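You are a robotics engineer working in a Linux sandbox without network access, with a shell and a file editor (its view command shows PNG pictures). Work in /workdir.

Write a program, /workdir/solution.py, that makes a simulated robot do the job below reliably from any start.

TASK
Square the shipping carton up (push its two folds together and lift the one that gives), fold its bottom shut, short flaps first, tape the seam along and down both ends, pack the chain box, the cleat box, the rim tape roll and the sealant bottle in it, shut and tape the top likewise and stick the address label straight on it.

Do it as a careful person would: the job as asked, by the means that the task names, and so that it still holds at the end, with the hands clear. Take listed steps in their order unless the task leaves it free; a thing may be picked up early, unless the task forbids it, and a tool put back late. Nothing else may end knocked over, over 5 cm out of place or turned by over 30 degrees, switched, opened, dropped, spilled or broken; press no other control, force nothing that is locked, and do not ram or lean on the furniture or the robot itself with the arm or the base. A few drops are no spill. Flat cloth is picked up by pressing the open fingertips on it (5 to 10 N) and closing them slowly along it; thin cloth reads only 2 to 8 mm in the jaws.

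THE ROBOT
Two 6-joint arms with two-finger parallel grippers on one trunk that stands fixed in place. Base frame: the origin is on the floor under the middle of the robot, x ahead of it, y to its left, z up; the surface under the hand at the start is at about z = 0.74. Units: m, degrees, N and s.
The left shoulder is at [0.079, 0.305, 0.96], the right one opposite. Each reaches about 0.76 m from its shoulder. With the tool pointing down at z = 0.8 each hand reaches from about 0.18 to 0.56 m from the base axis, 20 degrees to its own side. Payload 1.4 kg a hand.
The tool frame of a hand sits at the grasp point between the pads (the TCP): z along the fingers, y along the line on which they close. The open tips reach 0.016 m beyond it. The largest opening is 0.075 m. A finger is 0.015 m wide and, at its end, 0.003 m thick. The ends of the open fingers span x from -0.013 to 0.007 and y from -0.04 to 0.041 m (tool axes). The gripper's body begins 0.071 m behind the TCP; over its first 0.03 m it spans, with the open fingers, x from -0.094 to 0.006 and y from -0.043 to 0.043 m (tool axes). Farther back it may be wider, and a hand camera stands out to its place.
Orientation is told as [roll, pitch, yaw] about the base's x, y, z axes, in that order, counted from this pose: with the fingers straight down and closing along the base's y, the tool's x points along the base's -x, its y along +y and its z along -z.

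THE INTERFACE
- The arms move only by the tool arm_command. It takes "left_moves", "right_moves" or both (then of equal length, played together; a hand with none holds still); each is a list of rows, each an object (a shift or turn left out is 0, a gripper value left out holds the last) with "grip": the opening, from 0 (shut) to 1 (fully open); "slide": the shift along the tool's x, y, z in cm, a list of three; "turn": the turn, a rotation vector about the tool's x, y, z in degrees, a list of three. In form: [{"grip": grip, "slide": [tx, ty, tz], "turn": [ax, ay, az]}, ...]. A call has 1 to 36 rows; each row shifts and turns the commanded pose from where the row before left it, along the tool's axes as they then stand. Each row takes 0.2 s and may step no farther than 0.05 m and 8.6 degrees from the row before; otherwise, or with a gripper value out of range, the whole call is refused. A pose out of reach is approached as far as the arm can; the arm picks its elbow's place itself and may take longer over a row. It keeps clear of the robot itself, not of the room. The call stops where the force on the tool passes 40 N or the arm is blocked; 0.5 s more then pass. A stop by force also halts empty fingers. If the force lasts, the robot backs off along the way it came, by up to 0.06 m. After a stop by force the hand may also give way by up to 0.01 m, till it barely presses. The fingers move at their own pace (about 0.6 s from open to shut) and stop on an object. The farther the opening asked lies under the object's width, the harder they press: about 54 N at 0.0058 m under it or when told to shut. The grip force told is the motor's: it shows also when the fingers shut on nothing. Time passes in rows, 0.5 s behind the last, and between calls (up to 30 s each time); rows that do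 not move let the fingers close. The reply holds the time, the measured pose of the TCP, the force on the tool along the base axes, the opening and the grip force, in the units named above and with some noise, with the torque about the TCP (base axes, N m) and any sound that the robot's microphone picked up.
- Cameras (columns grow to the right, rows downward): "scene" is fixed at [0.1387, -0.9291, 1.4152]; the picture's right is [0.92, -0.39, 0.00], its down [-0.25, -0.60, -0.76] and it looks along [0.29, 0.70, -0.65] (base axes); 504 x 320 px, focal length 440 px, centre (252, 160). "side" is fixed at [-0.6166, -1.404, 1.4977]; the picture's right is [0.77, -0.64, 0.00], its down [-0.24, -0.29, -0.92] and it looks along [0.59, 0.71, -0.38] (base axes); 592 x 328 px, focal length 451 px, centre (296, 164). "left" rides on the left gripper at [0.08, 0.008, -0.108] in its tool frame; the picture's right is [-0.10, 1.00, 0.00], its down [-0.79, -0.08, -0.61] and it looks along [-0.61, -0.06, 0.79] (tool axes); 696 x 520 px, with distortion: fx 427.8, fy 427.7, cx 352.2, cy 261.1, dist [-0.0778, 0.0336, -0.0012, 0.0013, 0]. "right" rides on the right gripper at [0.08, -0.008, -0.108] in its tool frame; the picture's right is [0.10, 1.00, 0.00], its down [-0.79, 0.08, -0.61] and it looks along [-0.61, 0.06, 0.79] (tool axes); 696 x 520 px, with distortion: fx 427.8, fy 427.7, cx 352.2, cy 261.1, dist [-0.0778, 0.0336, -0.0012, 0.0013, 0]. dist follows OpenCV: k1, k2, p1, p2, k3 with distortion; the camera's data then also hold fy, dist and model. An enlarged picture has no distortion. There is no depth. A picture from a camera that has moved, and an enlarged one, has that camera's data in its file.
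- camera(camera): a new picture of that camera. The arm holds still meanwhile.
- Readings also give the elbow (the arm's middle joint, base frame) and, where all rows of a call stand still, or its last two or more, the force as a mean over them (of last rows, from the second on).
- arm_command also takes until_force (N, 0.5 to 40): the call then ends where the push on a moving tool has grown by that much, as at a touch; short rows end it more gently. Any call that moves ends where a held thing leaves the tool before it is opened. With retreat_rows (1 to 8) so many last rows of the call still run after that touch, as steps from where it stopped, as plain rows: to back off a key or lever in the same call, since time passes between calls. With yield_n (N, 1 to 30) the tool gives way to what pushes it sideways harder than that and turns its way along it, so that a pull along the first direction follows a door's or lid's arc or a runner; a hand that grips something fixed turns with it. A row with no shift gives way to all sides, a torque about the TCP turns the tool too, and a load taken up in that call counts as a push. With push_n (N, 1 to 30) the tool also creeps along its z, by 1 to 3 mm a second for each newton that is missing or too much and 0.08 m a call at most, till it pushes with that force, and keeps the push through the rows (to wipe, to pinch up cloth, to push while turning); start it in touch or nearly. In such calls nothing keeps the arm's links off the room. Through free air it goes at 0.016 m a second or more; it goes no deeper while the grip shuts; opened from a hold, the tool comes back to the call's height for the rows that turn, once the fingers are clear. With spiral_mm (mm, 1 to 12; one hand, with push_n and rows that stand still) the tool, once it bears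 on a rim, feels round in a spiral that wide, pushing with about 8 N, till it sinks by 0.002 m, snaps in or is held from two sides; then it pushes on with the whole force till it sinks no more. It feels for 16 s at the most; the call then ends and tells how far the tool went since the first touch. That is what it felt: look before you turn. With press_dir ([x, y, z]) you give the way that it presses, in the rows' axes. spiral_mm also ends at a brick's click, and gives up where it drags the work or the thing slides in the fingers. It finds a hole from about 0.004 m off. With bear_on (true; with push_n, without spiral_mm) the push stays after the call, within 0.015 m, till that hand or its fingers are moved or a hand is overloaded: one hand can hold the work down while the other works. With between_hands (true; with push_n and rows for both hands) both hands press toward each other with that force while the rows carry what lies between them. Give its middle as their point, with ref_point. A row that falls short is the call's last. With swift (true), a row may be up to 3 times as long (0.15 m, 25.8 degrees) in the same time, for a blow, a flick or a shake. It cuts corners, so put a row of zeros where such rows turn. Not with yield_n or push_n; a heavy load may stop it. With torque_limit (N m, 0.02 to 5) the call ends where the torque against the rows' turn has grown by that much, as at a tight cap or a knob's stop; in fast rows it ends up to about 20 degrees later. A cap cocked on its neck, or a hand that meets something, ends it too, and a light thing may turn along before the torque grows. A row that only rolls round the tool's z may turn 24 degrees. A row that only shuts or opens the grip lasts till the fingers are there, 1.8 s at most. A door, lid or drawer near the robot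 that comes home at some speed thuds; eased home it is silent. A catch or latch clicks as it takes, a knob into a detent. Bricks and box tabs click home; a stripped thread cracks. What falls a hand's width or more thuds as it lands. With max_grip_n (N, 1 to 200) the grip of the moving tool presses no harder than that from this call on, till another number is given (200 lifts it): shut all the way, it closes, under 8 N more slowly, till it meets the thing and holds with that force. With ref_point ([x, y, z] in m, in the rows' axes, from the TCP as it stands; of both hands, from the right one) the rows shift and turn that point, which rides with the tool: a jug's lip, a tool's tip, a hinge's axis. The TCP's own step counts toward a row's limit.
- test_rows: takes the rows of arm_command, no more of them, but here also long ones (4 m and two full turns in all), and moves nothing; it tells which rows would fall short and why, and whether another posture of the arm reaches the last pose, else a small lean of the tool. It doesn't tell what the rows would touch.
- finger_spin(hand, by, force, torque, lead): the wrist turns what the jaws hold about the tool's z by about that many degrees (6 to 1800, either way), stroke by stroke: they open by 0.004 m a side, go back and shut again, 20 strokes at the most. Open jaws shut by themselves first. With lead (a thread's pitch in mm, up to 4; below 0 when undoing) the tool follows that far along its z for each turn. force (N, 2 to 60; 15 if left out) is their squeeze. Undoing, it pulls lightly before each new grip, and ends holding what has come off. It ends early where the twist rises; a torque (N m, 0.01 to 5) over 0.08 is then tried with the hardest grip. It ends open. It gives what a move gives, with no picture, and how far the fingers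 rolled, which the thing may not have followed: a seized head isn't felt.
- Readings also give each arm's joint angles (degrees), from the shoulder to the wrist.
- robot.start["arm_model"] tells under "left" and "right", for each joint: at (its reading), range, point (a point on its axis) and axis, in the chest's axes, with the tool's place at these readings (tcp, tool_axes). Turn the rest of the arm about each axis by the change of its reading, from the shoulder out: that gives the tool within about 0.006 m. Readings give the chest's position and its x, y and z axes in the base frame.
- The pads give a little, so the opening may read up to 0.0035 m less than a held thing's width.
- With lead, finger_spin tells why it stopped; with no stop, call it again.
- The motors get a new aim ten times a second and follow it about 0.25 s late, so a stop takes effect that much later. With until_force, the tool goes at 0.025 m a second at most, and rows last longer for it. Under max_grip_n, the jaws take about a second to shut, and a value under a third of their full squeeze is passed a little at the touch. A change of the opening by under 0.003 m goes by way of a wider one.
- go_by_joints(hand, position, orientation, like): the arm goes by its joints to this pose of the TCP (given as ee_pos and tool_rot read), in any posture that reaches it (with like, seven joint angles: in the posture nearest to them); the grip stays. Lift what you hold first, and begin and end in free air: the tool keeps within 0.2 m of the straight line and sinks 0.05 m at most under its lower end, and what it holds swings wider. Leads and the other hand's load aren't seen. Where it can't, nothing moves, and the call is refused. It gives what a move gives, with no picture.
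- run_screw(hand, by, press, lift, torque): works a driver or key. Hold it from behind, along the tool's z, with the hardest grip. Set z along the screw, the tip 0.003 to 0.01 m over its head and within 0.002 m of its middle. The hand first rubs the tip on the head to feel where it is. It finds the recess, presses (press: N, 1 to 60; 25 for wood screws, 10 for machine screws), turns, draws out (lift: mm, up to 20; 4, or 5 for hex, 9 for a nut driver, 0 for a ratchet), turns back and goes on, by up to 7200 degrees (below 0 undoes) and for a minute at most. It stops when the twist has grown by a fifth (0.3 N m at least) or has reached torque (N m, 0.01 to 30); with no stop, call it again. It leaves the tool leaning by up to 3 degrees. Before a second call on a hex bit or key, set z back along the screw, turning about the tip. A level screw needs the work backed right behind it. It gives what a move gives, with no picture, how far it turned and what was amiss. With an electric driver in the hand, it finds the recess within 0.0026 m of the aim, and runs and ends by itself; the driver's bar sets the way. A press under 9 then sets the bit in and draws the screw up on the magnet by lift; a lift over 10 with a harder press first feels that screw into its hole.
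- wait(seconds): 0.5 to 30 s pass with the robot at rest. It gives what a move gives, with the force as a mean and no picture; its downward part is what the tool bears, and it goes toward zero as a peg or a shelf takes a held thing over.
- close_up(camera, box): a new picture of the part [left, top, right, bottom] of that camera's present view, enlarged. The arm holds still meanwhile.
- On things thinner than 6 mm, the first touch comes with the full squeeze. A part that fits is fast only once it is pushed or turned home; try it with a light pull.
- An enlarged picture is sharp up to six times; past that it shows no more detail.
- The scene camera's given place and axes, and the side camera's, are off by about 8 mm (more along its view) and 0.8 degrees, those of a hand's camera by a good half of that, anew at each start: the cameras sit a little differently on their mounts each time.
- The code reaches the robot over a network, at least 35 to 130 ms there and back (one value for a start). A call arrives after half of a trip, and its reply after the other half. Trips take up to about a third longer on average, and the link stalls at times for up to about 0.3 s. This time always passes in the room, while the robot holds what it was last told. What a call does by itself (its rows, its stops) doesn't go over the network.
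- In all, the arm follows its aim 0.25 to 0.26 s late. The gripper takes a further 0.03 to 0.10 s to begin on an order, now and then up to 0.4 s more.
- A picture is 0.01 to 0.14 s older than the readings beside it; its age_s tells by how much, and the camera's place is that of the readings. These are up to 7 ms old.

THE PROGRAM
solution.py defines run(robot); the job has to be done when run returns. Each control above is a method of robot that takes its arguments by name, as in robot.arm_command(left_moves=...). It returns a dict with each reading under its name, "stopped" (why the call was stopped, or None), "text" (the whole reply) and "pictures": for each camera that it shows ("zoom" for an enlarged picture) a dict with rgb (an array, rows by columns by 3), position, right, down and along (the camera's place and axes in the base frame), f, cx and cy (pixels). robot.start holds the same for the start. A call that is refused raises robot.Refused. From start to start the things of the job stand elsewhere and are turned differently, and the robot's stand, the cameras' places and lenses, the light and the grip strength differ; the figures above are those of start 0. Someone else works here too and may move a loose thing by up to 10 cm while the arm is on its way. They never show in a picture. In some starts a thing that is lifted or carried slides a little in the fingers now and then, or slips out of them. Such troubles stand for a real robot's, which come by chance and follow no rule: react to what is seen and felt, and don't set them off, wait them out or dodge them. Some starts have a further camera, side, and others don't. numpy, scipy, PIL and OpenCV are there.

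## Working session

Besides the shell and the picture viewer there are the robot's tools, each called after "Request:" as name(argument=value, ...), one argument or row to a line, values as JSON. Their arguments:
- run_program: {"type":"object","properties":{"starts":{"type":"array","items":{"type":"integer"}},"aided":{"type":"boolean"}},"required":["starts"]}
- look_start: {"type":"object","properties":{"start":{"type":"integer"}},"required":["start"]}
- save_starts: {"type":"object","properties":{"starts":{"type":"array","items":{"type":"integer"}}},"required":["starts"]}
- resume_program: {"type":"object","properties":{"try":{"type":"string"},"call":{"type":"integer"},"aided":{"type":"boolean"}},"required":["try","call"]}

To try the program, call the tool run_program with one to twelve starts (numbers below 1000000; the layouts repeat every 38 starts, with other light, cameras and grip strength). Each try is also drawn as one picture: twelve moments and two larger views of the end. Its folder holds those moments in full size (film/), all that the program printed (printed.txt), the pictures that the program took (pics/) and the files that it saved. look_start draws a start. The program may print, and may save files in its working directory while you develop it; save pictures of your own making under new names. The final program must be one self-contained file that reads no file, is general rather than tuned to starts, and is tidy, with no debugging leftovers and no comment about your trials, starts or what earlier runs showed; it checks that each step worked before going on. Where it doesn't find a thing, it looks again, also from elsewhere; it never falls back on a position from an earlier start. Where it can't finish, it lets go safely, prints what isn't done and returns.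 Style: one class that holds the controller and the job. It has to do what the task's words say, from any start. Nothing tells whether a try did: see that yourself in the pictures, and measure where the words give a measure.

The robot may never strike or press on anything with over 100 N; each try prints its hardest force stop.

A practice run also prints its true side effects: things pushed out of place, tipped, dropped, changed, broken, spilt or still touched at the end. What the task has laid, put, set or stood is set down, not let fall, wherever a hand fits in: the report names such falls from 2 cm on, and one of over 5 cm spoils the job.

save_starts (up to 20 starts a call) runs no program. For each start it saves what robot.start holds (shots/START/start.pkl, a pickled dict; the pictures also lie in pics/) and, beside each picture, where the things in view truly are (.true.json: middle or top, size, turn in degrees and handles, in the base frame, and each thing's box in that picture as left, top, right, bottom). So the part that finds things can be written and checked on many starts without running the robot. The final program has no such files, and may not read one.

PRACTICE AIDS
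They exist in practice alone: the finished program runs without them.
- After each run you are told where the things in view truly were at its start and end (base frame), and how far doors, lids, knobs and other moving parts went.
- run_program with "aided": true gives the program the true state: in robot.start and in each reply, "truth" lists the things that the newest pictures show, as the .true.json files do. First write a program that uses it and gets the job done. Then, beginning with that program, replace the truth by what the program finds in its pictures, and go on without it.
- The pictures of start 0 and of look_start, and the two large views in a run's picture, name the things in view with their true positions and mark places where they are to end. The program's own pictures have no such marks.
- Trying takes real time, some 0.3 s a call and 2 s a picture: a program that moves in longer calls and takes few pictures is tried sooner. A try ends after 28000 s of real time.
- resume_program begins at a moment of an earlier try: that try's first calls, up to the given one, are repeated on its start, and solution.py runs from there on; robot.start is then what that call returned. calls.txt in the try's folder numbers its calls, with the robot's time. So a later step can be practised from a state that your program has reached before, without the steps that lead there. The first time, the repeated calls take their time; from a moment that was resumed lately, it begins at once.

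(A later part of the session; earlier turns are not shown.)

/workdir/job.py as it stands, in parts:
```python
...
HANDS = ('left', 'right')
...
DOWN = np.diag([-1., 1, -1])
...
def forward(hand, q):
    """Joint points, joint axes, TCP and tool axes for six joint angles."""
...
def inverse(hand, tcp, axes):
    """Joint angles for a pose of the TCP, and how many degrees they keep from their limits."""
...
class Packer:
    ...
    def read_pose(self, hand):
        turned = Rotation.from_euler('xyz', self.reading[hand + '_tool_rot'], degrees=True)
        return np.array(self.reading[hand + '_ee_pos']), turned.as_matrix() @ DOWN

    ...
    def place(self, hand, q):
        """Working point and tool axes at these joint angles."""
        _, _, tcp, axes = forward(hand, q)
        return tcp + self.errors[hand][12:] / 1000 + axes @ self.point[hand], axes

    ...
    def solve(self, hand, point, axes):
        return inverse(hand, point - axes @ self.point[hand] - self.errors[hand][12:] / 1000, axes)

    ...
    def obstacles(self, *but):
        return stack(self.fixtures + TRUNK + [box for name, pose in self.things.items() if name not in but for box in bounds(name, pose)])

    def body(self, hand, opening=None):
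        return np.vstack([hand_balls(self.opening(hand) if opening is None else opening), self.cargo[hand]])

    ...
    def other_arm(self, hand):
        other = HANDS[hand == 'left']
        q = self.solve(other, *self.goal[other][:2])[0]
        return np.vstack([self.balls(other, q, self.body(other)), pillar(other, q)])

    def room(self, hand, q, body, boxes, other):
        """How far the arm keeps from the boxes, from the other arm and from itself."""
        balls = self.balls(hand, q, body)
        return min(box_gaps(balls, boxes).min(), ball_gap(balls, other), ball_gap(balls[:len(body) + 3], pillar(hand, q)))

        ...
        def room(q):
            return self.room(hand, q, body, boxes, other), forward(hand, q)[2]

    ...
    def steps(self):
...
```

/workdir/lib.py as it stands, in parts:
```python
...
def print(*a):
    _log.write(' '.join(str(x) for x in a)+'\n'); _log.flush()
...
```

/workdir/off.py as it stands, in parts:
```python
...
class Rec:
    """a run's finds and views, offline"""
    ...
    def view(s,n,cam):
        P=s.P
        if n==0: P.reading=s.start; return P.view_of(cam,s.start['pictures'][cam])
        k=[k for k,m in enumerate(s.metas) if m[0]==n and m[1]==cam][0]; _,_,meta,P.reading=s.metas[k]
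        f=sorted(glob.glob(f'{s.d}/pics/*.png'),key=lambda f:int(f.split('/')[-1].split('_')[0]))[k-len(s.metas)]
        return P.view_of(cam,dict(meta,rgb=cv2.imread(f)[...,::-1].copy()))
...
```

```bash
cd /workdir && cat > tmp/rt.py <<'EOF'
"""rt.py run step: replays the plans of a step offline, printing each route"""
from off import *
import job
run,k=sys.argv[1],int(sys.argv[2]); R=Rec(run)
class Rp(Packer):
    def call(s,control,**kw):
        s.n+=1
        for h in HANDS:
            p,A=s.goal[h][:2]; q=s.solve(h,p,A)[0]-s.errors[h][:6]; _,_,t,a=forward(h,q)
            s.reading[h+'_ee_pos']=t; s.reading[h+'_tool_rot']=Rotation.from_matrix(a@DOWN).as_euler('xyz',degrees=True)
            for r in kw.get(h+'_moves',[]):
                if 'grip' in r: s.reading[h+'_grip_width']=r['grip']*.075
        s.reading['stopped']=None; s.reading['text']=''; return s.reading
    def joints(s,h): return inverse(h,*s.read_pose(h))[0]+s.errors[h][:6]
    def picture(s,h):
        s.n+=1; r=s.reading; R.P.errors,R.P.mount=s.errors,s.mount; return R.view(s.n,h)
    def overviews(s,p):
        out=[]
        while [m for m in R.metas if m[0]==s.n+1 and m[1] not in HANDS]:
            s.n+=1; out.append(R.view(s.n,[m for m in R.metas if m[0]==s.n][0][1]))
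        return out
    def route(s,h,end,o):
        w=super().route(h,end,o); body=s.body(h,o); bx=s.obstacles(); ot=s.other_arm(h)
        print('route',s.n,h,len(w),'open',o)
        if sys._getframe(2).f_code.co_name in sys.argv[3:]:
            for q in w[::-3][::-1]: print('  ',np.round(q).astype(int),np.round(s.place(h,q)[0]*1000).astype(int),'%.0f'%(1000*s.room(h,q,body,bx,ot)))
        return w
    def fold(s,*a): raise SystemExit
P=Rp(SimpleNamespace(start=R.start,Refused=ValueError)); P.__dict__.update(pickle.load(open(f'{R.d}/state{k}.pkl','rb'))); P.reading=dict(R.start,left_grip_width=0,right_grip_width=0)
P.steps()[k][1]()
EOF
./py tmp/rt.py 067_start23 5 fold_long_flaps
```

```text
route 181 left 19 open 0.075
route 183 right 40 open 0.075
route 187 right 94 open None
route 189 left 27 open 0.075
   [ 58   0  82  64 100 -45] [ 297   18 1097] 136
   [ 55   5  80  60  95 -43] [ 315   -5 1082] 109
   [ 52   9  78  56  90 -40] [ 334  -25 1068] 85
   [ 49  13  76  52  84 -38] [ 355  -43 1053] 66
   [ 46  18  75  48  79 -36] [ 378  -58 1038] 48
   [ 43  22  73  44  73 -33] [ 401  -69 1023] 33
   [ 40  27  71  40  68 -31] [ 424  -78 1008] 27
   [ 37  31  70  36  63 -28] [448 -82 993] 17
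   [ 34  36  68  32  57 -26] [471 -84 978] -2
route 190 right 64 open 0.075
   [-90  10  90  79  90  -3] [  58 -580  979] 76
   [-86   8  93  76  88  -6] [  83 -579  974] 79
   [-81   6  96  73  87  -9] [ 107 -576  970] 84
   [-77   5  99  70  85 -12] [ 131 -571  966] 86
   [-72   3 102  68  84 -15] [ 154 -563  962] 89
   [-68   1 105  65  82 -18] [ 177 -554  958] 93
   [-63  -1 108  62  81 -21] [ 199 -543  954] 96
   [-59  -3 111  59  79 -24] [ 219 -530  950] 98
   [-54  -5 113  56  78 -27] [ 239 -515  946] 101
   [-50  -7 116  54  76 -30] [ 258 -498  943] 103
   [-45  -9 119  51  75 -33] [ 275 -480  939] 105
   [-41 -11 122  48  73 -36] [ 290 -461  935] 107
   [-36 -12 125  45  72 -40] [ 303 -439  932] 109
   [-32 -14 128  42  70 -43] [ 315 -417  929] 97
   [-27 -16 131  39  69 -46] [ 325 -394  926] 80
   [-23 -18 134  37  67 -49] [ 332 -369  923] 66
   [-18 -20 137  34  66 -52] [ 337 -345  920] 55
   [-14 -22 139  31  64 -55] [ 340 -319  917] 46
   [ -9 -24 142  28  63 -58] [ 340 -293  915] 31
   [ -5 -26 145  25  61 -61] [ 338 -268  913] 15
   [  0 -28 148  23  60 -64] [ 334 -242  911] 3
   [  4 -29 151  20  58 -67] [ 327 -217  909] -7
```

```bash
cd /workdir && sed -n '/== 2/,/== 3/p' runs/067_start15/log.txt | sed -n '7,75p' | cut -c1-150 | sed 's/ w0//g; s/open_up://'; sed -n '/== 2/,/== 3/p' runs/067_start29/log.txt | cut -c1-150 | sed 's/ w0//g; s/open_up://' | head -60
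```

```text
   [107] found flat carton 4v 0.98/724 u0.2 [445 -132 740] -63  err [0 1 -2] 0.4
   [108] 1049 |l [390 -31 776] e[-2 -1 3] a1 F[2 -1 -2] W2
   [109] 1049 |r [567 -368 781] e[1 -1 2] a0 F[1 0 0] W2
   [113] check_unmoved flat carton 4v 0.80/355 u0.4 [444 -133 740] -63  err [0 0 -2] 0.2
   [114] 1051 |l [392 -35 745] e[-4 3 2] a1 F[5 -3 -7] W2
   [115] 1057 |r [566 -368 749] e[0 0 5] a1 F[1 0 -3] W2
   [116] 1060 |r [561 -365 748] e[-4 -2 -6] a1 F[1 0 0] W2
   [117] 1061 |r [566 -363 755] e[2 0 2] a1 F[0 0 0] W2
   [118] 1061 |r [566 -363 758] e[2 0 4] a0 F[0 0 0] W2
   [119] 1061 |r [563 -362 752] e[-2 1 -2] a0 F[0 0 0] W2
   [120] 1065 |l [392 -35 745] e[-4 4 0] a1 F[4 -3 -7] |r [558 -356 750] e[-3 -1 -4] a0 F[0 0 0] W2
   [121] 1065 |l [392 -36 746] e[-2 -1 0] a1 F[2 -2 -4] |r [557 -353 751] e[-2 1 -3] a1 F[-1 1 0] W2
   [122] 1065 |l [392 -35 745] e[-3 1 0] a1 F[4 -6 -5] |r [557 -354 751] e[-2 -2 -3] a0 F[-2 5 0] W2
   [123] 1065 |l [393 -34 745] e[-1 1 0] a1 F[6 -10 -6] |r [558 -355 754] e[0 -3 1] a0 F[-5 10 -1] W2
   [124] 1065 |l [393 -32 745] e[-1 3 -1] a1 F[9 -16 -7] |r [561 -355 756] e[2 -2 3] a1 F[-7 16 -1] W2
   [125] 1071 |l [393 -32 745] e[0 1 -1] a1 F[8 -16 -6] |r [563 -354 764] e[4 0 -6] a1 F[-9 15 0] W2
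   [126] 1071 |l [392 -32 745] e[0 1 -1] a1 F[8 -15 -6] |r [560 -352 784] e[3 -3 -6] a1 F[-8 14 -1] W2
   [127] 1071 |l [392 -31 745] e[-1 2 0] a0 F[8 -14 -7] |r [556 -350 806] e[3 -8 -6] a2 F[-7 14 -2] W2
   [128] 1071 |l [393 -29 745] e[0 4 0] a1 F[6 -11 -6] |r [554 -342 833] e[8 -13 -4] a3 F[-6 12 -3] W2
   [129] 1071 |l [394 -25 745] e[1 7 0] a2 F[6 -10 -7] |r [551 -330 861] e[14 -19 0] a5 F[-5 10 -3] W2
   [130] 1074 |l [394 -26 745] e[1 7 0] a1 F[5 -8 -6] |r [553 -342 811] e[0 1 -1] a1 F[-4 7 -1] W2
   [131] 1074 |l [394 -26 745] e[1 7 0] a1 F[5 -9 -6] |r [557 -347 754] e[-3 7 0] a2 F[-3 6 1] W2
   !! TROUBLE ['square:1101', '1075']
   [131] at |l [394 -26 745] e[1 7 0] a1 F[5 -9 -6] |r [557 -347 754] e[-3 7 0] a2 F[-3 6 1] 
        bB=0 fB=0 lB=0 rB=-0 lT=0 rT=-0 bW=178 lW=2 rW=2 ([449, -119, 743], -63.0, 1)
Trying to square the carton up: the carton does not open
   [145] found flat carton 4v 0.83/570 u0.2 [441 -121 741] -63  err [-1 -1 -1] -0.3
   [146] 1049 |l [389 -18 775] e[-1 0 2] a0 F[2 -1 -1] 
   [147] 1049 |r [561 -356 782] e[1 2 3] a0 F[0 0 0] W2
   [151] check_unmoved flat carton 4v 0.83/388 u0.4 [441 -120 741] -63  err [-2 1 -1] -0.2
   [152] 1051 |l [390 -21 746] e[-3 5 3] a1 F[5 -3 -7] W2
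   [153] 1057 |r [559 -359 749] e[-1 -1 5] a1 F[1 1 -3] W2
   [154] 1060 |r [555 -353 747] e[-3 1 -6] a1 F[0 0 0] W2
   [155] 1061 |r [560 -354 756] e[2 0 3] a1 F[0 0 0] W2
   [156] 1061 |r [560 -354 757] e[2 0 4] a0 F[0 0 0] W2
   [157] 1061 |r [558 -353 755] e[0 1 2] a1 F[0 0 0] W2
   [158] 1065 |l [390 -22 745] e[-4 5 0] a1 F[5 -3 -7] |r [554 -346 753] e[0 0 -1] a0 F[0 0 0] W2
   [159] 1065 |l [389 -23 746] e[-3 -1 0] a0 F[3 -3 -5] |r [552 -342 754] e[-1 2 1] a1 F[-1 1 0] W2
   [160] 1065 |l [389 -22 745] e[-3 1 -1] a1 F[4 -6 -6] |r [551 -343 755] e[0 -1 2] a0 F[-2 5 -1] W2
   [161] 1065 |l [390 -20 745] e[-2 2 -1] a0 F[6 -11 -6] |r [554 -343 757] e[2 -2 3] a0 F[-5 10 -1] W2
   [162] 1065 |l [389 -19 745] e[-1 2 -1] a1 F[9 -17 -7] |r [557 -343 757] e[5 -1 3] a1 F[-8 16 -1] W2
   [163] 1071 |l [390 -19 745] e[-1 1 -1] a1 F[8 -16 -6] |r [556 -343 764] e[4 0 -5] a1 F[-8 16 -1] W5
   [164] 1071 |l [389 -19 744] e[-1 1 -1] a1 F[8 -15 -6] |r [554 -340 788] e[3 0 -2] a1 F[-8 15 -2] W14
   [165] 1071 |l [388 -20 745] e[-2 0 -1] a1 F[7 -13 -6] |r [548 -333 812] e[1 -1 1] a0 F[-6 13 -3] W24
   [166] 1071 |l [387 -22 745] e[-3 -2 -1] a1 F[6 -10 -5] |r [538 -307 852] e[-2 12 15] a4 F[-4 10 -6] W42
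   [167] 1071 |l [387 -23 745] e[-3 -3 0] a1 F[5 -8 -5] |r [526 -283 874] e[-5 17 14] a5 F[-3 6 -6] W56
   [168] 1071 |l [387 -23 745] e[-4 -3 -1] a1 F[3 -5 -4] |r [510 -250 892] e[-5 19 9] a5 F[-2 3 -4] W72
   [169] 1071 |l [387 -24 745] e[-3 -4 0] a2 F[2 -3 -4] |r [490 -214 899] e[-8 19 3] a5 F[-1 1 -3] W88
   [170] 1071 |l [387 -24 745] e[-4 -4 0] a2 F[2 -3 -4] |r [469 -180 896] e[-11 18 -2] a5 F[-1 0 -3] W103
   [171] 1078 |l [387 -23 746] e[-3 -3 0] a1 F[0 1 -2] |r [467 -172 895] e[-10 19 0] a5 F[0 -2 -8] W107
   [172] 1079 |l [373 15 856] e[0 -1 0] a0 F[-1 1 1] W107
   [175] 1081 |r [423 -127 833] e[-15 -11 -19] a5 F[0 1 -1] W118
   [176] 1083 |r [418 -109 824] e[-14 -5 -13] a4 F[1 2 -2] W110
   [177] 1083 |r [412 -102 807] e[-16 -8 -15] a4 F[1 2 -2] W109
   [178] 1083 |r [411 -95 793] e[-13 -8 -12] a4 F[2 3 -3] W104
   [180] 1087 |r [472 -185 891] e[-3 2 -3] a1 F[-1 -1 1] W75
   [181] 1088 |r [479 -197 933] e[-1 2 -3] a1 F[-1 -1 1] W75
   [188] found flat carton 4v 0.90/546 u0.2 [361 3 741] -89  err [1 -1 -1] -0.0
   [190] 1049 |l [358 118 774] e[-1 0 1] a0 F[1 -1 -2] W75
   [191] 1049 |r [365 -148 921] e[2 1 2] a0 F[0 0 -1] W75
   [195] check_unmoved flat carton 4v 0.86/431 u0.3 [361 3 740] -89  err [1 -1 -2] -0.1
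   [196] 1051 |l [355 114 744] e[-5 3 1] a0 F[4 -4 -9] W73
   [197] 1060 |r [367 -143 892] e[3 1 2] a0 F[0 0 -1] W73
   [198] 1061 |r [363 -144 890] e[0 1 0] a1 F[0 0 -1] W73
   [199] 1065 |l [354 114 744] e[-5 5 0] a0 F[5 -5 -10] |r [363 -137 889] e[-1 -2 0] a1 F[0 0 -1] W75
   [200] 1065 |l [355 115 745] e[-4 2 1] a0 F[3 -4 -7] |r [363 -136 890] e[-1 1 1] a1 F[0 1 -1] W76
   [201] 1065 |l [355 115 744] e[-4 0 0] a1 F[2 -3 -6] |r [363 -130 892] e[-1 4 2] a1 F[0 1 -2] W78
   [202] 1065 |l [354 112 744] e[-5 -2 0] a1 F[2 -4 -6] |r [362 -120 894] e[-1 10 5] a2 F[1 2 -3] W82
   [203] 1065 |l [354 111 744] e[-5 1 0] a1 F[3 -7 -8] |r [362 -95 896] e[-1 24 7] a5 F[0 1 -3] W92
== 2 square the carton up [call 90, t 227, real 208, cpu 38]
   [96] found flat carton 4v 0.99/693 u0.2 [495 -179 741] -74  err [1 1 -1] 0.4
   [97] nudge:1024 |r [567 -431 775] e[-2 2 1] a1 F[0 0 0] 
   [98] nudge:1025 |r [570 -432 746] e[1 1 2] a0 F[0 0 0] 
   [99] nudge:1026 |r [569 -432 744] e[0 1 0] a0 F[0 0 0] 
   [100] nudge:1027 |r [558 -405 766] e[-4 -1 -8] a1 F[0 0 2] 
   [106] found flat carton 4v 0.99/609 u0.2 [489 -157 741] -75  err [0 0 -1] 0.4
   [107] nudge:1024 |r [559 -410 776] e[-1 1 2] a0 F[0 0 -1] 
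   [108] nudge:1025 |r [560 -410 747] e[1 1 3] a0 F[0 0 -1] 
   [109] nudge:1026 |r [560 -411 744] e[1 0 0] a0 F[0 0 -1] 
   [110] nudge:1027 |r [547 -383 765] e[-4 -1 -9] a1 F[0 0 2] 
   [116] found flat carton 4v 0.94/756 u0.2 [483 -136 741] -75  err [0 -1 -1] 0.7
   [117] 1049 |l [455 -27 775] e[1 -2 2] a0 F[0 1 1] W2
   [118] 1049 |r [550 -389 780] e[-1 3 1] a0 F[0 0 0] W2
   [122] check_unmoved flat carton 4v 0.97/443 u0.3 [482 -135 740] -76  err [-1 0 -2] 0.3
   [123] 1051 |l [453 -30 743] e[-3 3 0] a1 F[2 -2 -5] W2
   [124] 1057 |r [549 -390 749] e[-1 2 5] a0 F[0 0 -3] W2
   [125] 1060 |r [545 -385 747] e[-4 3 -7] a1 F[0 -1 1] W2
   [126] 1061 |r [551 -390 757] e[2 -2 3] a1 F[0 0 0] W2
   [127] 1061 |r [551 -387 757] e[1 1 2] a1 F[0 0 0] W2
   [128] 1061 |r [551 -388 756] e[1 0 1] a0 F[-1 0 0] W2
   [129] 1065 |l [453 -29 743] e[-3 5 0] a2 F[2 -4 -6] |r [547 -379 753] e[0 0 -1] a0 F[0 0 0] W2
   [130] 1065 |l [453 -30 743] e[-2 0 0] a1 F[1 -2 -4] |r [543 -372 754] e[-4 6 -1] a1 F[0 1 0] W2
   [131] 1065 |l [452 -29 742] e[-3 1 -1] a1 F[2 -6 -5] |r [545 -372 755] e[0 -2 1] a1 F[-1 6 -1] W2
   [132] 1065 |l [453 -28 741] e[-2 1 -1] a1 F[3 -11 -5] |r [547 -372 757] e[2 -1 2] a1 F[-3 10 -1] W2
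   [133] 1065 |l [454 -27 740] e[-1 2 -2] a1 F[5 -18 -7] |r [548 -374 760] e[3 -2 5] a2 F[-5 17 -1] W3
   [134] 1071 |l [455 -27 741] e[0 1 -2] a1 F[5 -17 -6] |r [547 -374 767] e[2 -2 -2] a1 F[-5 17 0] W6
   [135] 1071 |l [455 -28 741] e[0 0 -2] a1 F[4 -16 -6] |r [546 -370 789] e[2 -2 -1] a1 F[-5 16 -1] W14
   [136] 1071 |l [455 -28 741] e[0 0 -2] a0 F[4 -14 -5] |r [544 -361 815] e[2 -1 2] a1 F[-4 14 -3] W25
   [137] 1071 |l [455 -28 741] e[0 -1 -2] a0 F[3 -11 -5] |r [538 -334 854] e[0 12 17] a5 F[-2 10 -6] W43
   [138] 1071 |l [454 -30 742] e[-1 -2 -1] a0 F[2 -8 -4] |r [533 -310 874] e[0 16 14] a5 F[-2 7 -6] W56
   [139] 1071 |l [454 -30 742] e[-1 -2 0] a0 F[1 -5 -3] |r [524 -275 892] e[0 17 9] a5 F[-2 4 -4] W71
   [140] 1071 |l [454 -30 743] e[-1 -2 0] a0 F[1 -3 -3] |r [511 -235 900] e[-3 19 3] a4 F[-2 1 -3] W88
   [141] 1071 |l [454 -30 742] e[-1 -2 0] a0 F[1 -3 -3] |r [496 -197 897] e[-9 19 -1] a4 F[-1 1 -2] W104
   [142] 1078 |l [455 -30 743] e[0 -2 0] a0 F[-1 1 -1] |r [496 -194 899] e[-6 14 3] a4 F[1 0 -10] W105
   [143] 1079 |l [445 9 850] e[0 -2 -3] a0 F[-1 2 2] W105
   [146] 1081 |r [461 -139 831] e[-19 -12 -23] a5 F[1 1 -2] W115
   [147] 1083 |r [461 -118 824] e[-16 -5 -14] a4 F[1 2 -3] W105
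   [148] 1083 |r [460 -107 809] e[-15 -4 -14] a4 F[1 1 -3] W102
   [149] 1083 |r [458 -100 792] e[-15 -5 -15] a4 F[0 1 -2] W101
   [151] 1087 |r [493 -204 884] e[-8 -1 -11] a2 F[-1 -1 2] W74
   [152] 1088 |r [501 -216 933] e[-3 0 -4] a0 F[-1 0 1] W74
   [158] found flat carton 4v 0.92/561 u0.3 [455 3 740] -85  err [0 -2 -2] 0.5
   [159] 1049 |l [447 119 770] e[1 1 -3] a1 F[0 0 1] 
   [160] 1049 |r [462 -154 917] e[-5 -2 -1] a1 F[0 0 0] W74
   [164] check_unmoved flat carton 4v 0.98/350 u0.4 [454 4 740] -86  err [0 -1 -2] -0.2
   [165] 1051 |l [445 114 742] e[-1 4 -1] a2 F[0 -1 -3] W74
   [166] 1060 |r [464 -148 891] e[-3 0 2] a1 F[0 0 -1] W74
   [167] 1061 |r [467 -149 888] e[0 -1 0] a1 F[0 0 -1] W74
   [168] 1061 |r [467 -147 886] e[0 0 -2] a1 F[0 0 0] W74
   [169] 1061 |r [468 -149 887] e[2 -1 -1] a1 F[0 0 0] W74
   [170] 1065 |l [445 113 742] e[-1 5 0] a1 F[1 -2 -4] |r [463 -142 886] e[-3 -4 -2] a0 F[0 0 0] W74
   [171] 1065 |l [445 113 742] e[-1 1 0] a1 F[0 -1 -2] |r [463 -142 886] e[-3 -1 -2] a0 F[0 0 0] W74
   [172] 1065 |l [445 113 742] e[-1 0 0] a1 F[0 -1 -2] |r [462 -138 886] e[-4 2 -2] a1 F[0 1 -1] W75
   [173] 1065 |l [445 111 742] e[-1 -1 0] a1 F[0 -3 -3] |r [458 -125 885] e[-8 12 -3] a2 F[0 1 -1] W79
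   [174] 1065 |l [445 108 742] e[-1 -3 0] a1 F[0 -4 -3] |r [452 -105 882] e[-13 21 -6] a4 F[0 1 0] W89
   [175] 1071 |l [446 107 742] e[-1 1 0] a1 F[0 -5 -4] |r [451 -81 884] e[-11 19 -8] a4 F[0 1 0] W99
   [176] 1071 |l [446 107 742] e[-1 0 0] a0 F[0 -4 -4] |r [449 -62 880] e[-11 -2 -14] a2 F[0 3 0] W113
   [177] 1078 |l [445 107 742] e[-1 0 0] a1 F[0 0 -2] |r [444 -68 862] e[-15 -15 -25] a6 F[0 2 -3] W114
   [178] 1079 |l [441 147 845] e[-2 0 -7] a1 F[-1 2 2] W98
```

```bash
cd /workdir && for s in 9 12 23 36; do echo "# $s"; sed -n '/== 2/,/== 3/p' runs/067_start$s/log.txt | cut -c1-150 | sed 's/ w0//g; s/open_up://' | grep -E '^   \[[0-9]+\] 10(65|7[1-9]|8[0-9])|found' | sed -E 's/\|l [^|]*\|r/|r/' | awk 'NR>0' | grep -vE '1079|1088' | sed -n '1,30p' | awk '/1065/{c++; if(c<5) next} {print}' ; done
```

```text
# 9
   [129] found flat carton 4v 0.95/731 u0.2 [478 -175 740] -104  err [0 1 -2] -0.3
   [141] found flat carton 4v 0.83/712 u0.2 [460 -255 741] -105  err [-1 -1 -1] -0.5
   [158] 1065 |r [398 -492 752] e[3 -4 2] a1 F[4 17 -1] W2
   [159] 1071 |r [397 -491 761] e[2 -2 -4] a1 F[4 17 -1] W6
   [160] 1071 |r [397 -486 783] e[1 -1 -3] a1 F[4 16 -1] W14
   [161] 1071 |r [400 -479 805] e[2 -2 -2] a1 F[3 14 -2] W23
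   [162] 1071 |r [405 -455 844] e[3 8 12] a3 F[3 11 -6] W41
   [163] 1071 |r [412 -430 866] e[4 13 10] a4 F[2 7 -6] W54
   [164] 1071 |r [422 -396 885] e[5 13 6] a4 F[1 4 -5] W70
   [165] 1071 |r [432 -358 893] e[5 13 1] a4 F[0 2 -3] W86
   [166] 1071 |r [439 -323 893] e[1 10 -1] a3 F[1 2 -3] W99
   [167] 1078 |r [441 -322 894] e[1 4 2] a1 F[0 1 -10] W100
   [171] 1081 |r [463 -243 853] e[0 0 4] a1 F[1 0 -6] W135
   [172] 1083 |r [467 -239 854] e[0 -9 21] a1 F[4 4 -12] W135
   [174] 1087 |r [443 -317 891] e[2 4 0] a1 F[0 -1 -1] W100
   [182] found flat carton 4v 0.87/794 u0.2 [465 -242 740] -107  err [1 0 -2] 0.5
# 12
   [119] found flat carton 4v 0.94/583 u0.2 [407 -302 741] -84  err [0 1 -1] 0.2
   [128] found flat carton 4v 1.00/627 u0.2 [431 -215 740] -91  err [2 0 -2] 0.2
   [138] found flat carton 4v 0.99/689 u0.2 [432 -189 740] -91  err [2 -1 -2] -0.2
   [154] 1065 |r [428 -437 752] e[1 -1 4] a1 F[1 18 -1] W4
   [155] 1071 |r [426 -435 765] e[-1 -1 1] a1 F[1 18 -1] W9
   [156] 1071 |r [429 -430 789] e[2 0 4] a1 F[0 16 -2] W18
   [157] 1071 |r [431 -422 812] e[4 0 5] a1 F[0 15 -3] W27
   [158] 1071 |r [433 -394 849] e[6 13 17] a5 F[0 10 -6] W45
   [159] 1071 |r [434 -369 868] e[6 17 14] a6 F[-2 6 -5] W57
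   [160] 1071 |r [432 -335 886] e[4 16 8] a5 F[-1 3 -3] W72
   [161] 1071 |r [430 -296 893] e[1 16 2] a4 F[-2 1 -1] W87
   [162] 1071 |r [428 -260 892] e[-2 12 -1] a3 F[-1 1 -1] W101
   [163] 1078 |r [429 -256 893] e[-2 9 2] a2 F[1 0 -10] W103
   [167] 1081 |r [436 -180 852] e[4 0 4] a1 F[0 0 -5] W135
   [168] 1083 |r [454 -171 853] e[21 -4 20] a5 F[0 3 -6] W135
   [170] 1087 |r [426 -260 881] e[-5 0 -9] a2 F[-3 -1 3] W99
   [178] found flat carton 4v 0.96/687 u0.2 [432 -176 739] -91  err [2 1 -3] -0.2
# 23
   [91] found flat carton 4v 0.91/580 u0.2 [454 -119 741] -90  err [0 0 -1] -0.3
   [108] 1065 |r [453 -367 749] e[-1 -2 1] a0 F[2 18 -3] W2
   [109] 1071 |r [451 -366 761] e[-3 -1 -2] a0 F[1 18 -2] W7
   [110] 1071 |r [453 -362 784] e[-1 -2 0] a0 F[1 17 -3] W16
   [111] 1071 |r [455 -352 808] e[2 0 3] a1 F[0 15 -4] W26
   [112] 1071 |r [458 -331 841] e[5 6 11] a3 F[1 11 -6] W40
   [113] 1071 |r [460 -303 867] e[6 13 13] a4 F[0 7 -5] W55
   [114] 1071 |r [459 -268 886] e[5 14 9] a4 F[0 4 -4] W70
   [115] 1071 |r [456 -228 895] e[2 14 5] a4 F[-1 2 -3] W86
   [116] 1071 |r [456 -202 894] e[2 1 3] a1 F[0 4 -3] W99
   [117] 1078 |r [457 -200 896] e[3 -6 3] a1 F[1 3 -10] W99
   [121] 1081 |r [451 -113 855] e[-4 -4 4] a1 F[4 2 -9] W135
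   [122] 1083 |r [467 -97 855] e[12 0 20] a3 F[4 4 -10] W135
   [124] 1087 |r [449 -192 886] e[-5 -2 -6] a1 F[0 0 0] W97
   [132] found flat carton 4v 0.90/793 u0.2 [471 -104 740] -91  err [0 -1 -2] -0.5
# 36
   [73] found flat carton 4v 0.96/625 u0.2 [513 -125 740] -87  err [-1 1 -2] -0.1
   [83] found flat carton 4v 0.94/697 u0.2 [511 -74 741] -87  err [-2 1 -1] 0.6
   [93] found flat carton 4v 1.00/595 u0.2 [513 -53 740] -88  err [-1 0 -2] -0.2
   [110] 1065 |r [525 -296 750] e[4 -2 1] a1 F[-1 17 -1] W2
   [111] 1071 |r [522 -296 760] e[1 -2 -4] a1 F[-1 17 0] W6
   [112] 1071 |r [521 -293 782] e[0 -3 -3] a1 F[-1 16 -1] W14
   [113] 1071 |r [523 -284 807] e[2 -2 0] a1 F[0 15 -2] W24
   [114] 1071 |r [526 -256 849] e[6 11 17] a3 F[0 11 -6] W43
   [115] 1071 |r [526 -226 872] e[6 19 17] a5 F[0 7 -6] W58
   [116] 1071 |r [524 -190 889] e[6 22 10] a5 F[-1 3 -4] W74
   [117] 1071 |r [520 -152 895] e[3 19 3] a4 F[-1 2 -2] W88
   [118] 1071 |r [519 -127 893] e[3 5 0] a1 F[-1 3 -2] W103
   [119] 1078 |r [520 -125 895] e[5 -1 3] a1 F[0 2 -9] W104
   [123] 1081 |r [513 -52 856] e[0 -13 6] a2 F[1 2 -7] W135
   [124] 1083 |r [519 -35 857] e[7 -9 24] a2 F[2 4 -9] W135
   [126] 1087 |r [515 -121 883] e[-1 -2 -9] a2 F[0 0 1] W100
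   [133] found flat carton 4v 0.93/807 u0.2 [524 -40 739] -89  err [1 0 -3] 0.1
```

```bash
cd /workdir && sed -n '/== 0/,/== 2/p' runs/067_start9/log.txt | cut -c1-200; grep -h "front\|recalib" runs/067_start*/log.txt | cut -c1-200; sed -n '/== 1/,/== 2/p' runs/067_start29/log.txt | cut -c1-200
```

```text
== 0 look over the table [call 0, t 0, real 0, cpu 1]
   [38] calib flat carton 23v 0.94/2901 u5.4 [480 -176 740] -104  err [0 1 -2] -0.5
   [38] found card 23v 0.72/1131 u0.2 [639 -285 742] -8  
   [38] found tape gun 23v 0.96/497 u0.3 [508 -621 770] 10  err [-1 5 1] 0.3
   [38] found address label 23v 0.92/494 u0.3 [542 27 814] -76  err [1 1 -1] 0.3
   [38] found chain box 23v 0.75/318 u0.3 [376 107 754] 80  err [1 2 0] 0.2
   [38] found cleat box 23v 0.90/276 u0.3 [485 172 752] 217  err [1 3 -1] 0.6
   [38] found rim tape roll 23v 0.98/445 u0.2 [449 -15 754] 0  err [1 1 1] 0.0
   [38] found sealant bottle 23v 0.96/319 u0.2 [328 -64 777] 0  err [2 1 0] 0.0
   recalib [-1, 2, 0] [-0.5, 1.2, 0.4, -1.0, -0.8, -2.7, -0.4, 1.0, 7.3] [0.4, -0.2, 0.8, -4.7, 0.6, -1.3, -14.5, 1.3, 3.3]
    carton [0 0 -2] -0.4 card gun [1 3 0] 0.7 label [2 0 -2] 0.6 chain [0 0 0] 0.0 cleat [1 1 -1] 0.6 roll [1 -1 1] 0.0 bottle [2 -1 0] 0.0
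   front 0.300
        fB=0 lB=0 lW=2 None
== 1 make room [call 38, t 103, real 127, cpu 32]
   [43] found chain box 3v 0.90/153 u0.4 [374 105 753] 80  err [0 -2 -1] -0.3
   carry left chain box [374, 105, 754] -> [375, 160, 754] open 68
   [45] glance chain box 1v 0.12/100 u1.7 [375 106 753] 80  err [32 44 -1] -0.5
   !! TROUBLE ['clear:1324', 'set_aside:1306', 'carry:1258', 'glance:892']
   [45] at |l [375 106 805] e[0 1 1] a1 F[0 0 0] w68 |r [50 -580 980] e[0 0 0] a0 F[0 0 0] w75 
        bB=0 fB=0 lB=0 lT=0 lW=2 ([480, -177, 742], -104.0, 0)
Trying to make room: the chain box is not where it was
   [56] found chain box 3v 0.73/62 u0.7 [340 60 754] 80  err [-3 -3 0] -0.3
   carry left chain box [340, 60, 754] -> [375, 160, 754] open 68
   [59] glance chain box 1v 0.97/102 u0.3 [342 62 754] 80  err [-1 -1 0] -0.4
   [78] found chain box 3v 0.93/145 u0.5 [377 158 754] 91  err [-1 -1 0] 0.5
   [82] found rim tape roll 3v 1.00/69 u0.6 [446 -16 754] 0  err [0 -2 1] 0.0
   carry left rim tape roll [446, -16, 754] -> [355, 280, 754] open 74
   [85] glance rim tape roll 1v 1.00/42 u0.6 [447 -16 754] 0  err [0 -1 1] 0.0
   [100] found rim tape roll 3v 1.00/123 u0.4 [358 276 754] 45  err [0 -1 1] 0.0
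   [104] found sealant bottle 3v 1.00/88 u0.6 [325 -66 778] 0  err [0 -2 1] 0.0
   carry left sealant bottle [325, -66, 782] -> [335, 380, 782] open 54
   [107] glance sealant bottle 1v 0.80/44 u0.5 [325 -65 778] 0  err [0 -1 1] 0.0
   [122] found sealant bottle 3v 0.88/110 u0.3 [339 378 777] 75  err [1 -1 0] 0.0
         None
== 2 square the carton up [call 122, t 296, real 261, cpu 47]
   recalib [-10, -2, 0] [-0.6, 1.3, -0.3, -5.4, -2.6, -0.5, -26.1, 3.8, 9.0] [0.4, 0.3, 0.7, 2.1, -0.1, -0.3, 6.6, -3.0, 0.6]
   front 0.245
   recalib [-6, -3, 0] [-0.0, 1.2, 0.0, 3.6, 0.9, 1.1, 12.0, -1.4, 3.0] [0.4, -0.3, 1.0, -3.3, 1.4, -1.6, -15.8, 1.0, 5.8]
   front 0.345
   recalib [-10, -4, 0] [-0.1, 0.1, 0.3, -1.2, -0.6, 4.5, -10.0, 0.5, -1.0] [-0.4, 0.2, 0.1, 1.4, -0.5, -2.8, -1.6, -0.1, 1.0]
   front 0.240
   recalib [2, -3, 0] [-0.6, 1.4, -0.3, 1.8, -1.7, 4.1, 12.2, 1.6, 3.6] [0.1, -0.1, 1.1, -4.0, 0.3, 1.8, -9.1, -2.9, 8.7]
   front 0.350
   recalib [-8, -1, 0] [0.8, 1.0, -0.0, 3.0, 0.8, 2.3, 8.7, 2.0, 1.2] [0.3, -0.4, 1.1, -2.5, -0.3, -2.5, -11.2, -0.4, 2.8]
   front 0.290
   recalib [-1, 2, 0] [-0.5, 1.2, 0.4, -1.0, -0.8, -2.7, -0.4, 1.0, 7.3] [0.4, -0.2, 0.8, -4.7, 0.6, -1.3, -14.5, 1.3, 3.3]
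   front 0.300
== 1 make room [call 38, t 107, real 134, cpu 33]
   [43] found sealant bottle 3v 0.99/132 u0.3 [468 -24 776] 0  err [0 -1 -1] 0.0
   carry left sealant bottle [468, -24, 782] -> [425, 140, 782] open 54
   [46] glance sealant bottle 1v 0.91/45 u0.4 [469 -23 776] 0  err [1 0 -1] 0.0
   [67] found sealant bottle 3v 1.00/103 u0.4 [427 137 776] 15  err [1 -1 -1] 0.0
   [71] found cleat box 3v 0.99/196 u0.3 [518 48 753] -18  err [0 -1 0] 0.4
   carry left cleat box [518, 48, 753] -> [585, 220, 753] open 63
   [73] glance cleat box 1v 0.93/87 u0.4 [517 49 753] -18  err [-1 0 0] 0.5
   [90] found cleat box 3v 0.97/135 u0.4 [585 216 752] -90  err [0 0 -1] -0.1
         None
== 2 square the carton up [call 90, t 227, real 208, cpu 38]
```

```bash
cd /workdir && ls -d runs/044* && tail -25 runs/044_start37/log.txt | cut -c1-250; grep -l "left the\|slipp" runs/*/log.txt | tr '\n' ' '; grep -h "left the\|slipp" runs/*/log.txt | cut -c1-330 | tail -8
```

```text
runs/044_start37
     bB=74 fB=72 lB=91 rB=90 ([0.365, -0.24, 0.869], -44.0, 90) [0.419, -0.185, 0.916]
   !! margin -4 right [-43 -23  95  92  25 -88]
     roller read [-264 -284 -265] true None tilt 71 F(D,N,Z) [28.8 72.  37.2] []
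     bB=74 fB=72 lB=91 rB=90 ([0.365, -0.24, 0.869], -44.0, 90) [0.419, -0.185, 0.916]
   !! margin -7 right [-43 -21  89  95  25 -88]
     roller read [-237 -266 -255] true None tilt 71 F(D,N,Z) [28.3 67.9 39.1] []
     bB=74 fB=72 lB=91 rB=90 ([0.365, -0.24, 0.869], -44.0, 90) [0.419, -0.185, 0.916]
   !! margin -11 right [-43 -19  84  99  25 -88]
     roller read [-209 -247 -239] true None tilt 72 F(D,N,Z) [27.3 63.5 40.9] []
     bB=74 fB=72 lB=91 rB=90 ([0.365, -0.24, 0.869], -44.0, 90) [0.419, -0.185, 0.916]
   !! margin -15 right [-43 -17  77 103  25 -88]
     roller read [-177 -229 -221] true None tilt 74 F(D,N,Z) [28.9 52.5 47.7] []
     bB=74 fB=72 lB=91 rB=90 ([0.365, -0.24, 0.869], -44.0, 90) [0.419, -0.185, 0.916]
   !! margin -18 right [-43 -15  72 106  25 -88]
     roller read [-174 -202 -183] true None tilt 80 F(D,N,Z) [29.3 53.6 43.6] []
     bB=74 fB=72 lB=91 rB=90 ([0.365, -0.24, 0.869], -44.0, 90) [0.419, -0.185, 0.916]
   !! margin -20 right [-43 -17  72 108  25 -88]
     roller read [-205 -187 -135] true None tilt 89 F(D,N,Z) [24.6 73.4 30.2] []
     bB=74 fB=72 lB=91 rB=90 ([0.365, -0.24, 0.869], -44.0, 90) [0.419, -0.185, 0.916]
   !! margin -21 right [-43 -20  74 109  25 -88]
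     roller read [-202 -199 -134] true None tilt 91 F(D,N,Z) [20.  78.5 25.2] []
     bB=74 fB=72 lB=91 rB=90 ([0.365, -0.24, 0.869], -44.0, 90) [0.419, -0.185, 0.916]
   !! margin -23 right [-43 -24  75 111  25 -87]
     roller read [-197 -205 -138] true None tilt 91 F(D,N,Z) [18.5 78.8 24. ] []
     bB=74 fB=72 lB=91 rB=90 ([0.365, -0.24, 0.869], -44.0, 90) [0.419, -0.185, 0.916]
runs/065_start37/log.txt runs/066_start0/log.txt runs/066_start12/log.txt runs/066_start23/log.txt runs/066_start37/log.txt runs/066_start9/log.txt Trying to square the carton up: a fingertip has slipped over its fold
Trying to square the carton up: a fingertip has slipped over its fold
Trying to square the carton up: a fingertip has slipped over its fold
Trying to square the carton up: a fingertip has slipped over its fold
Trying to pack the chain box: the arms stopped: stopped in row 1 (right hand): the held thing left the tool; the commanded pose is now the measured one
Trying to square the carton up: a fingertip has slipped over its fold
Trying to square the carton up: a fingertip has slipped over its fold
```

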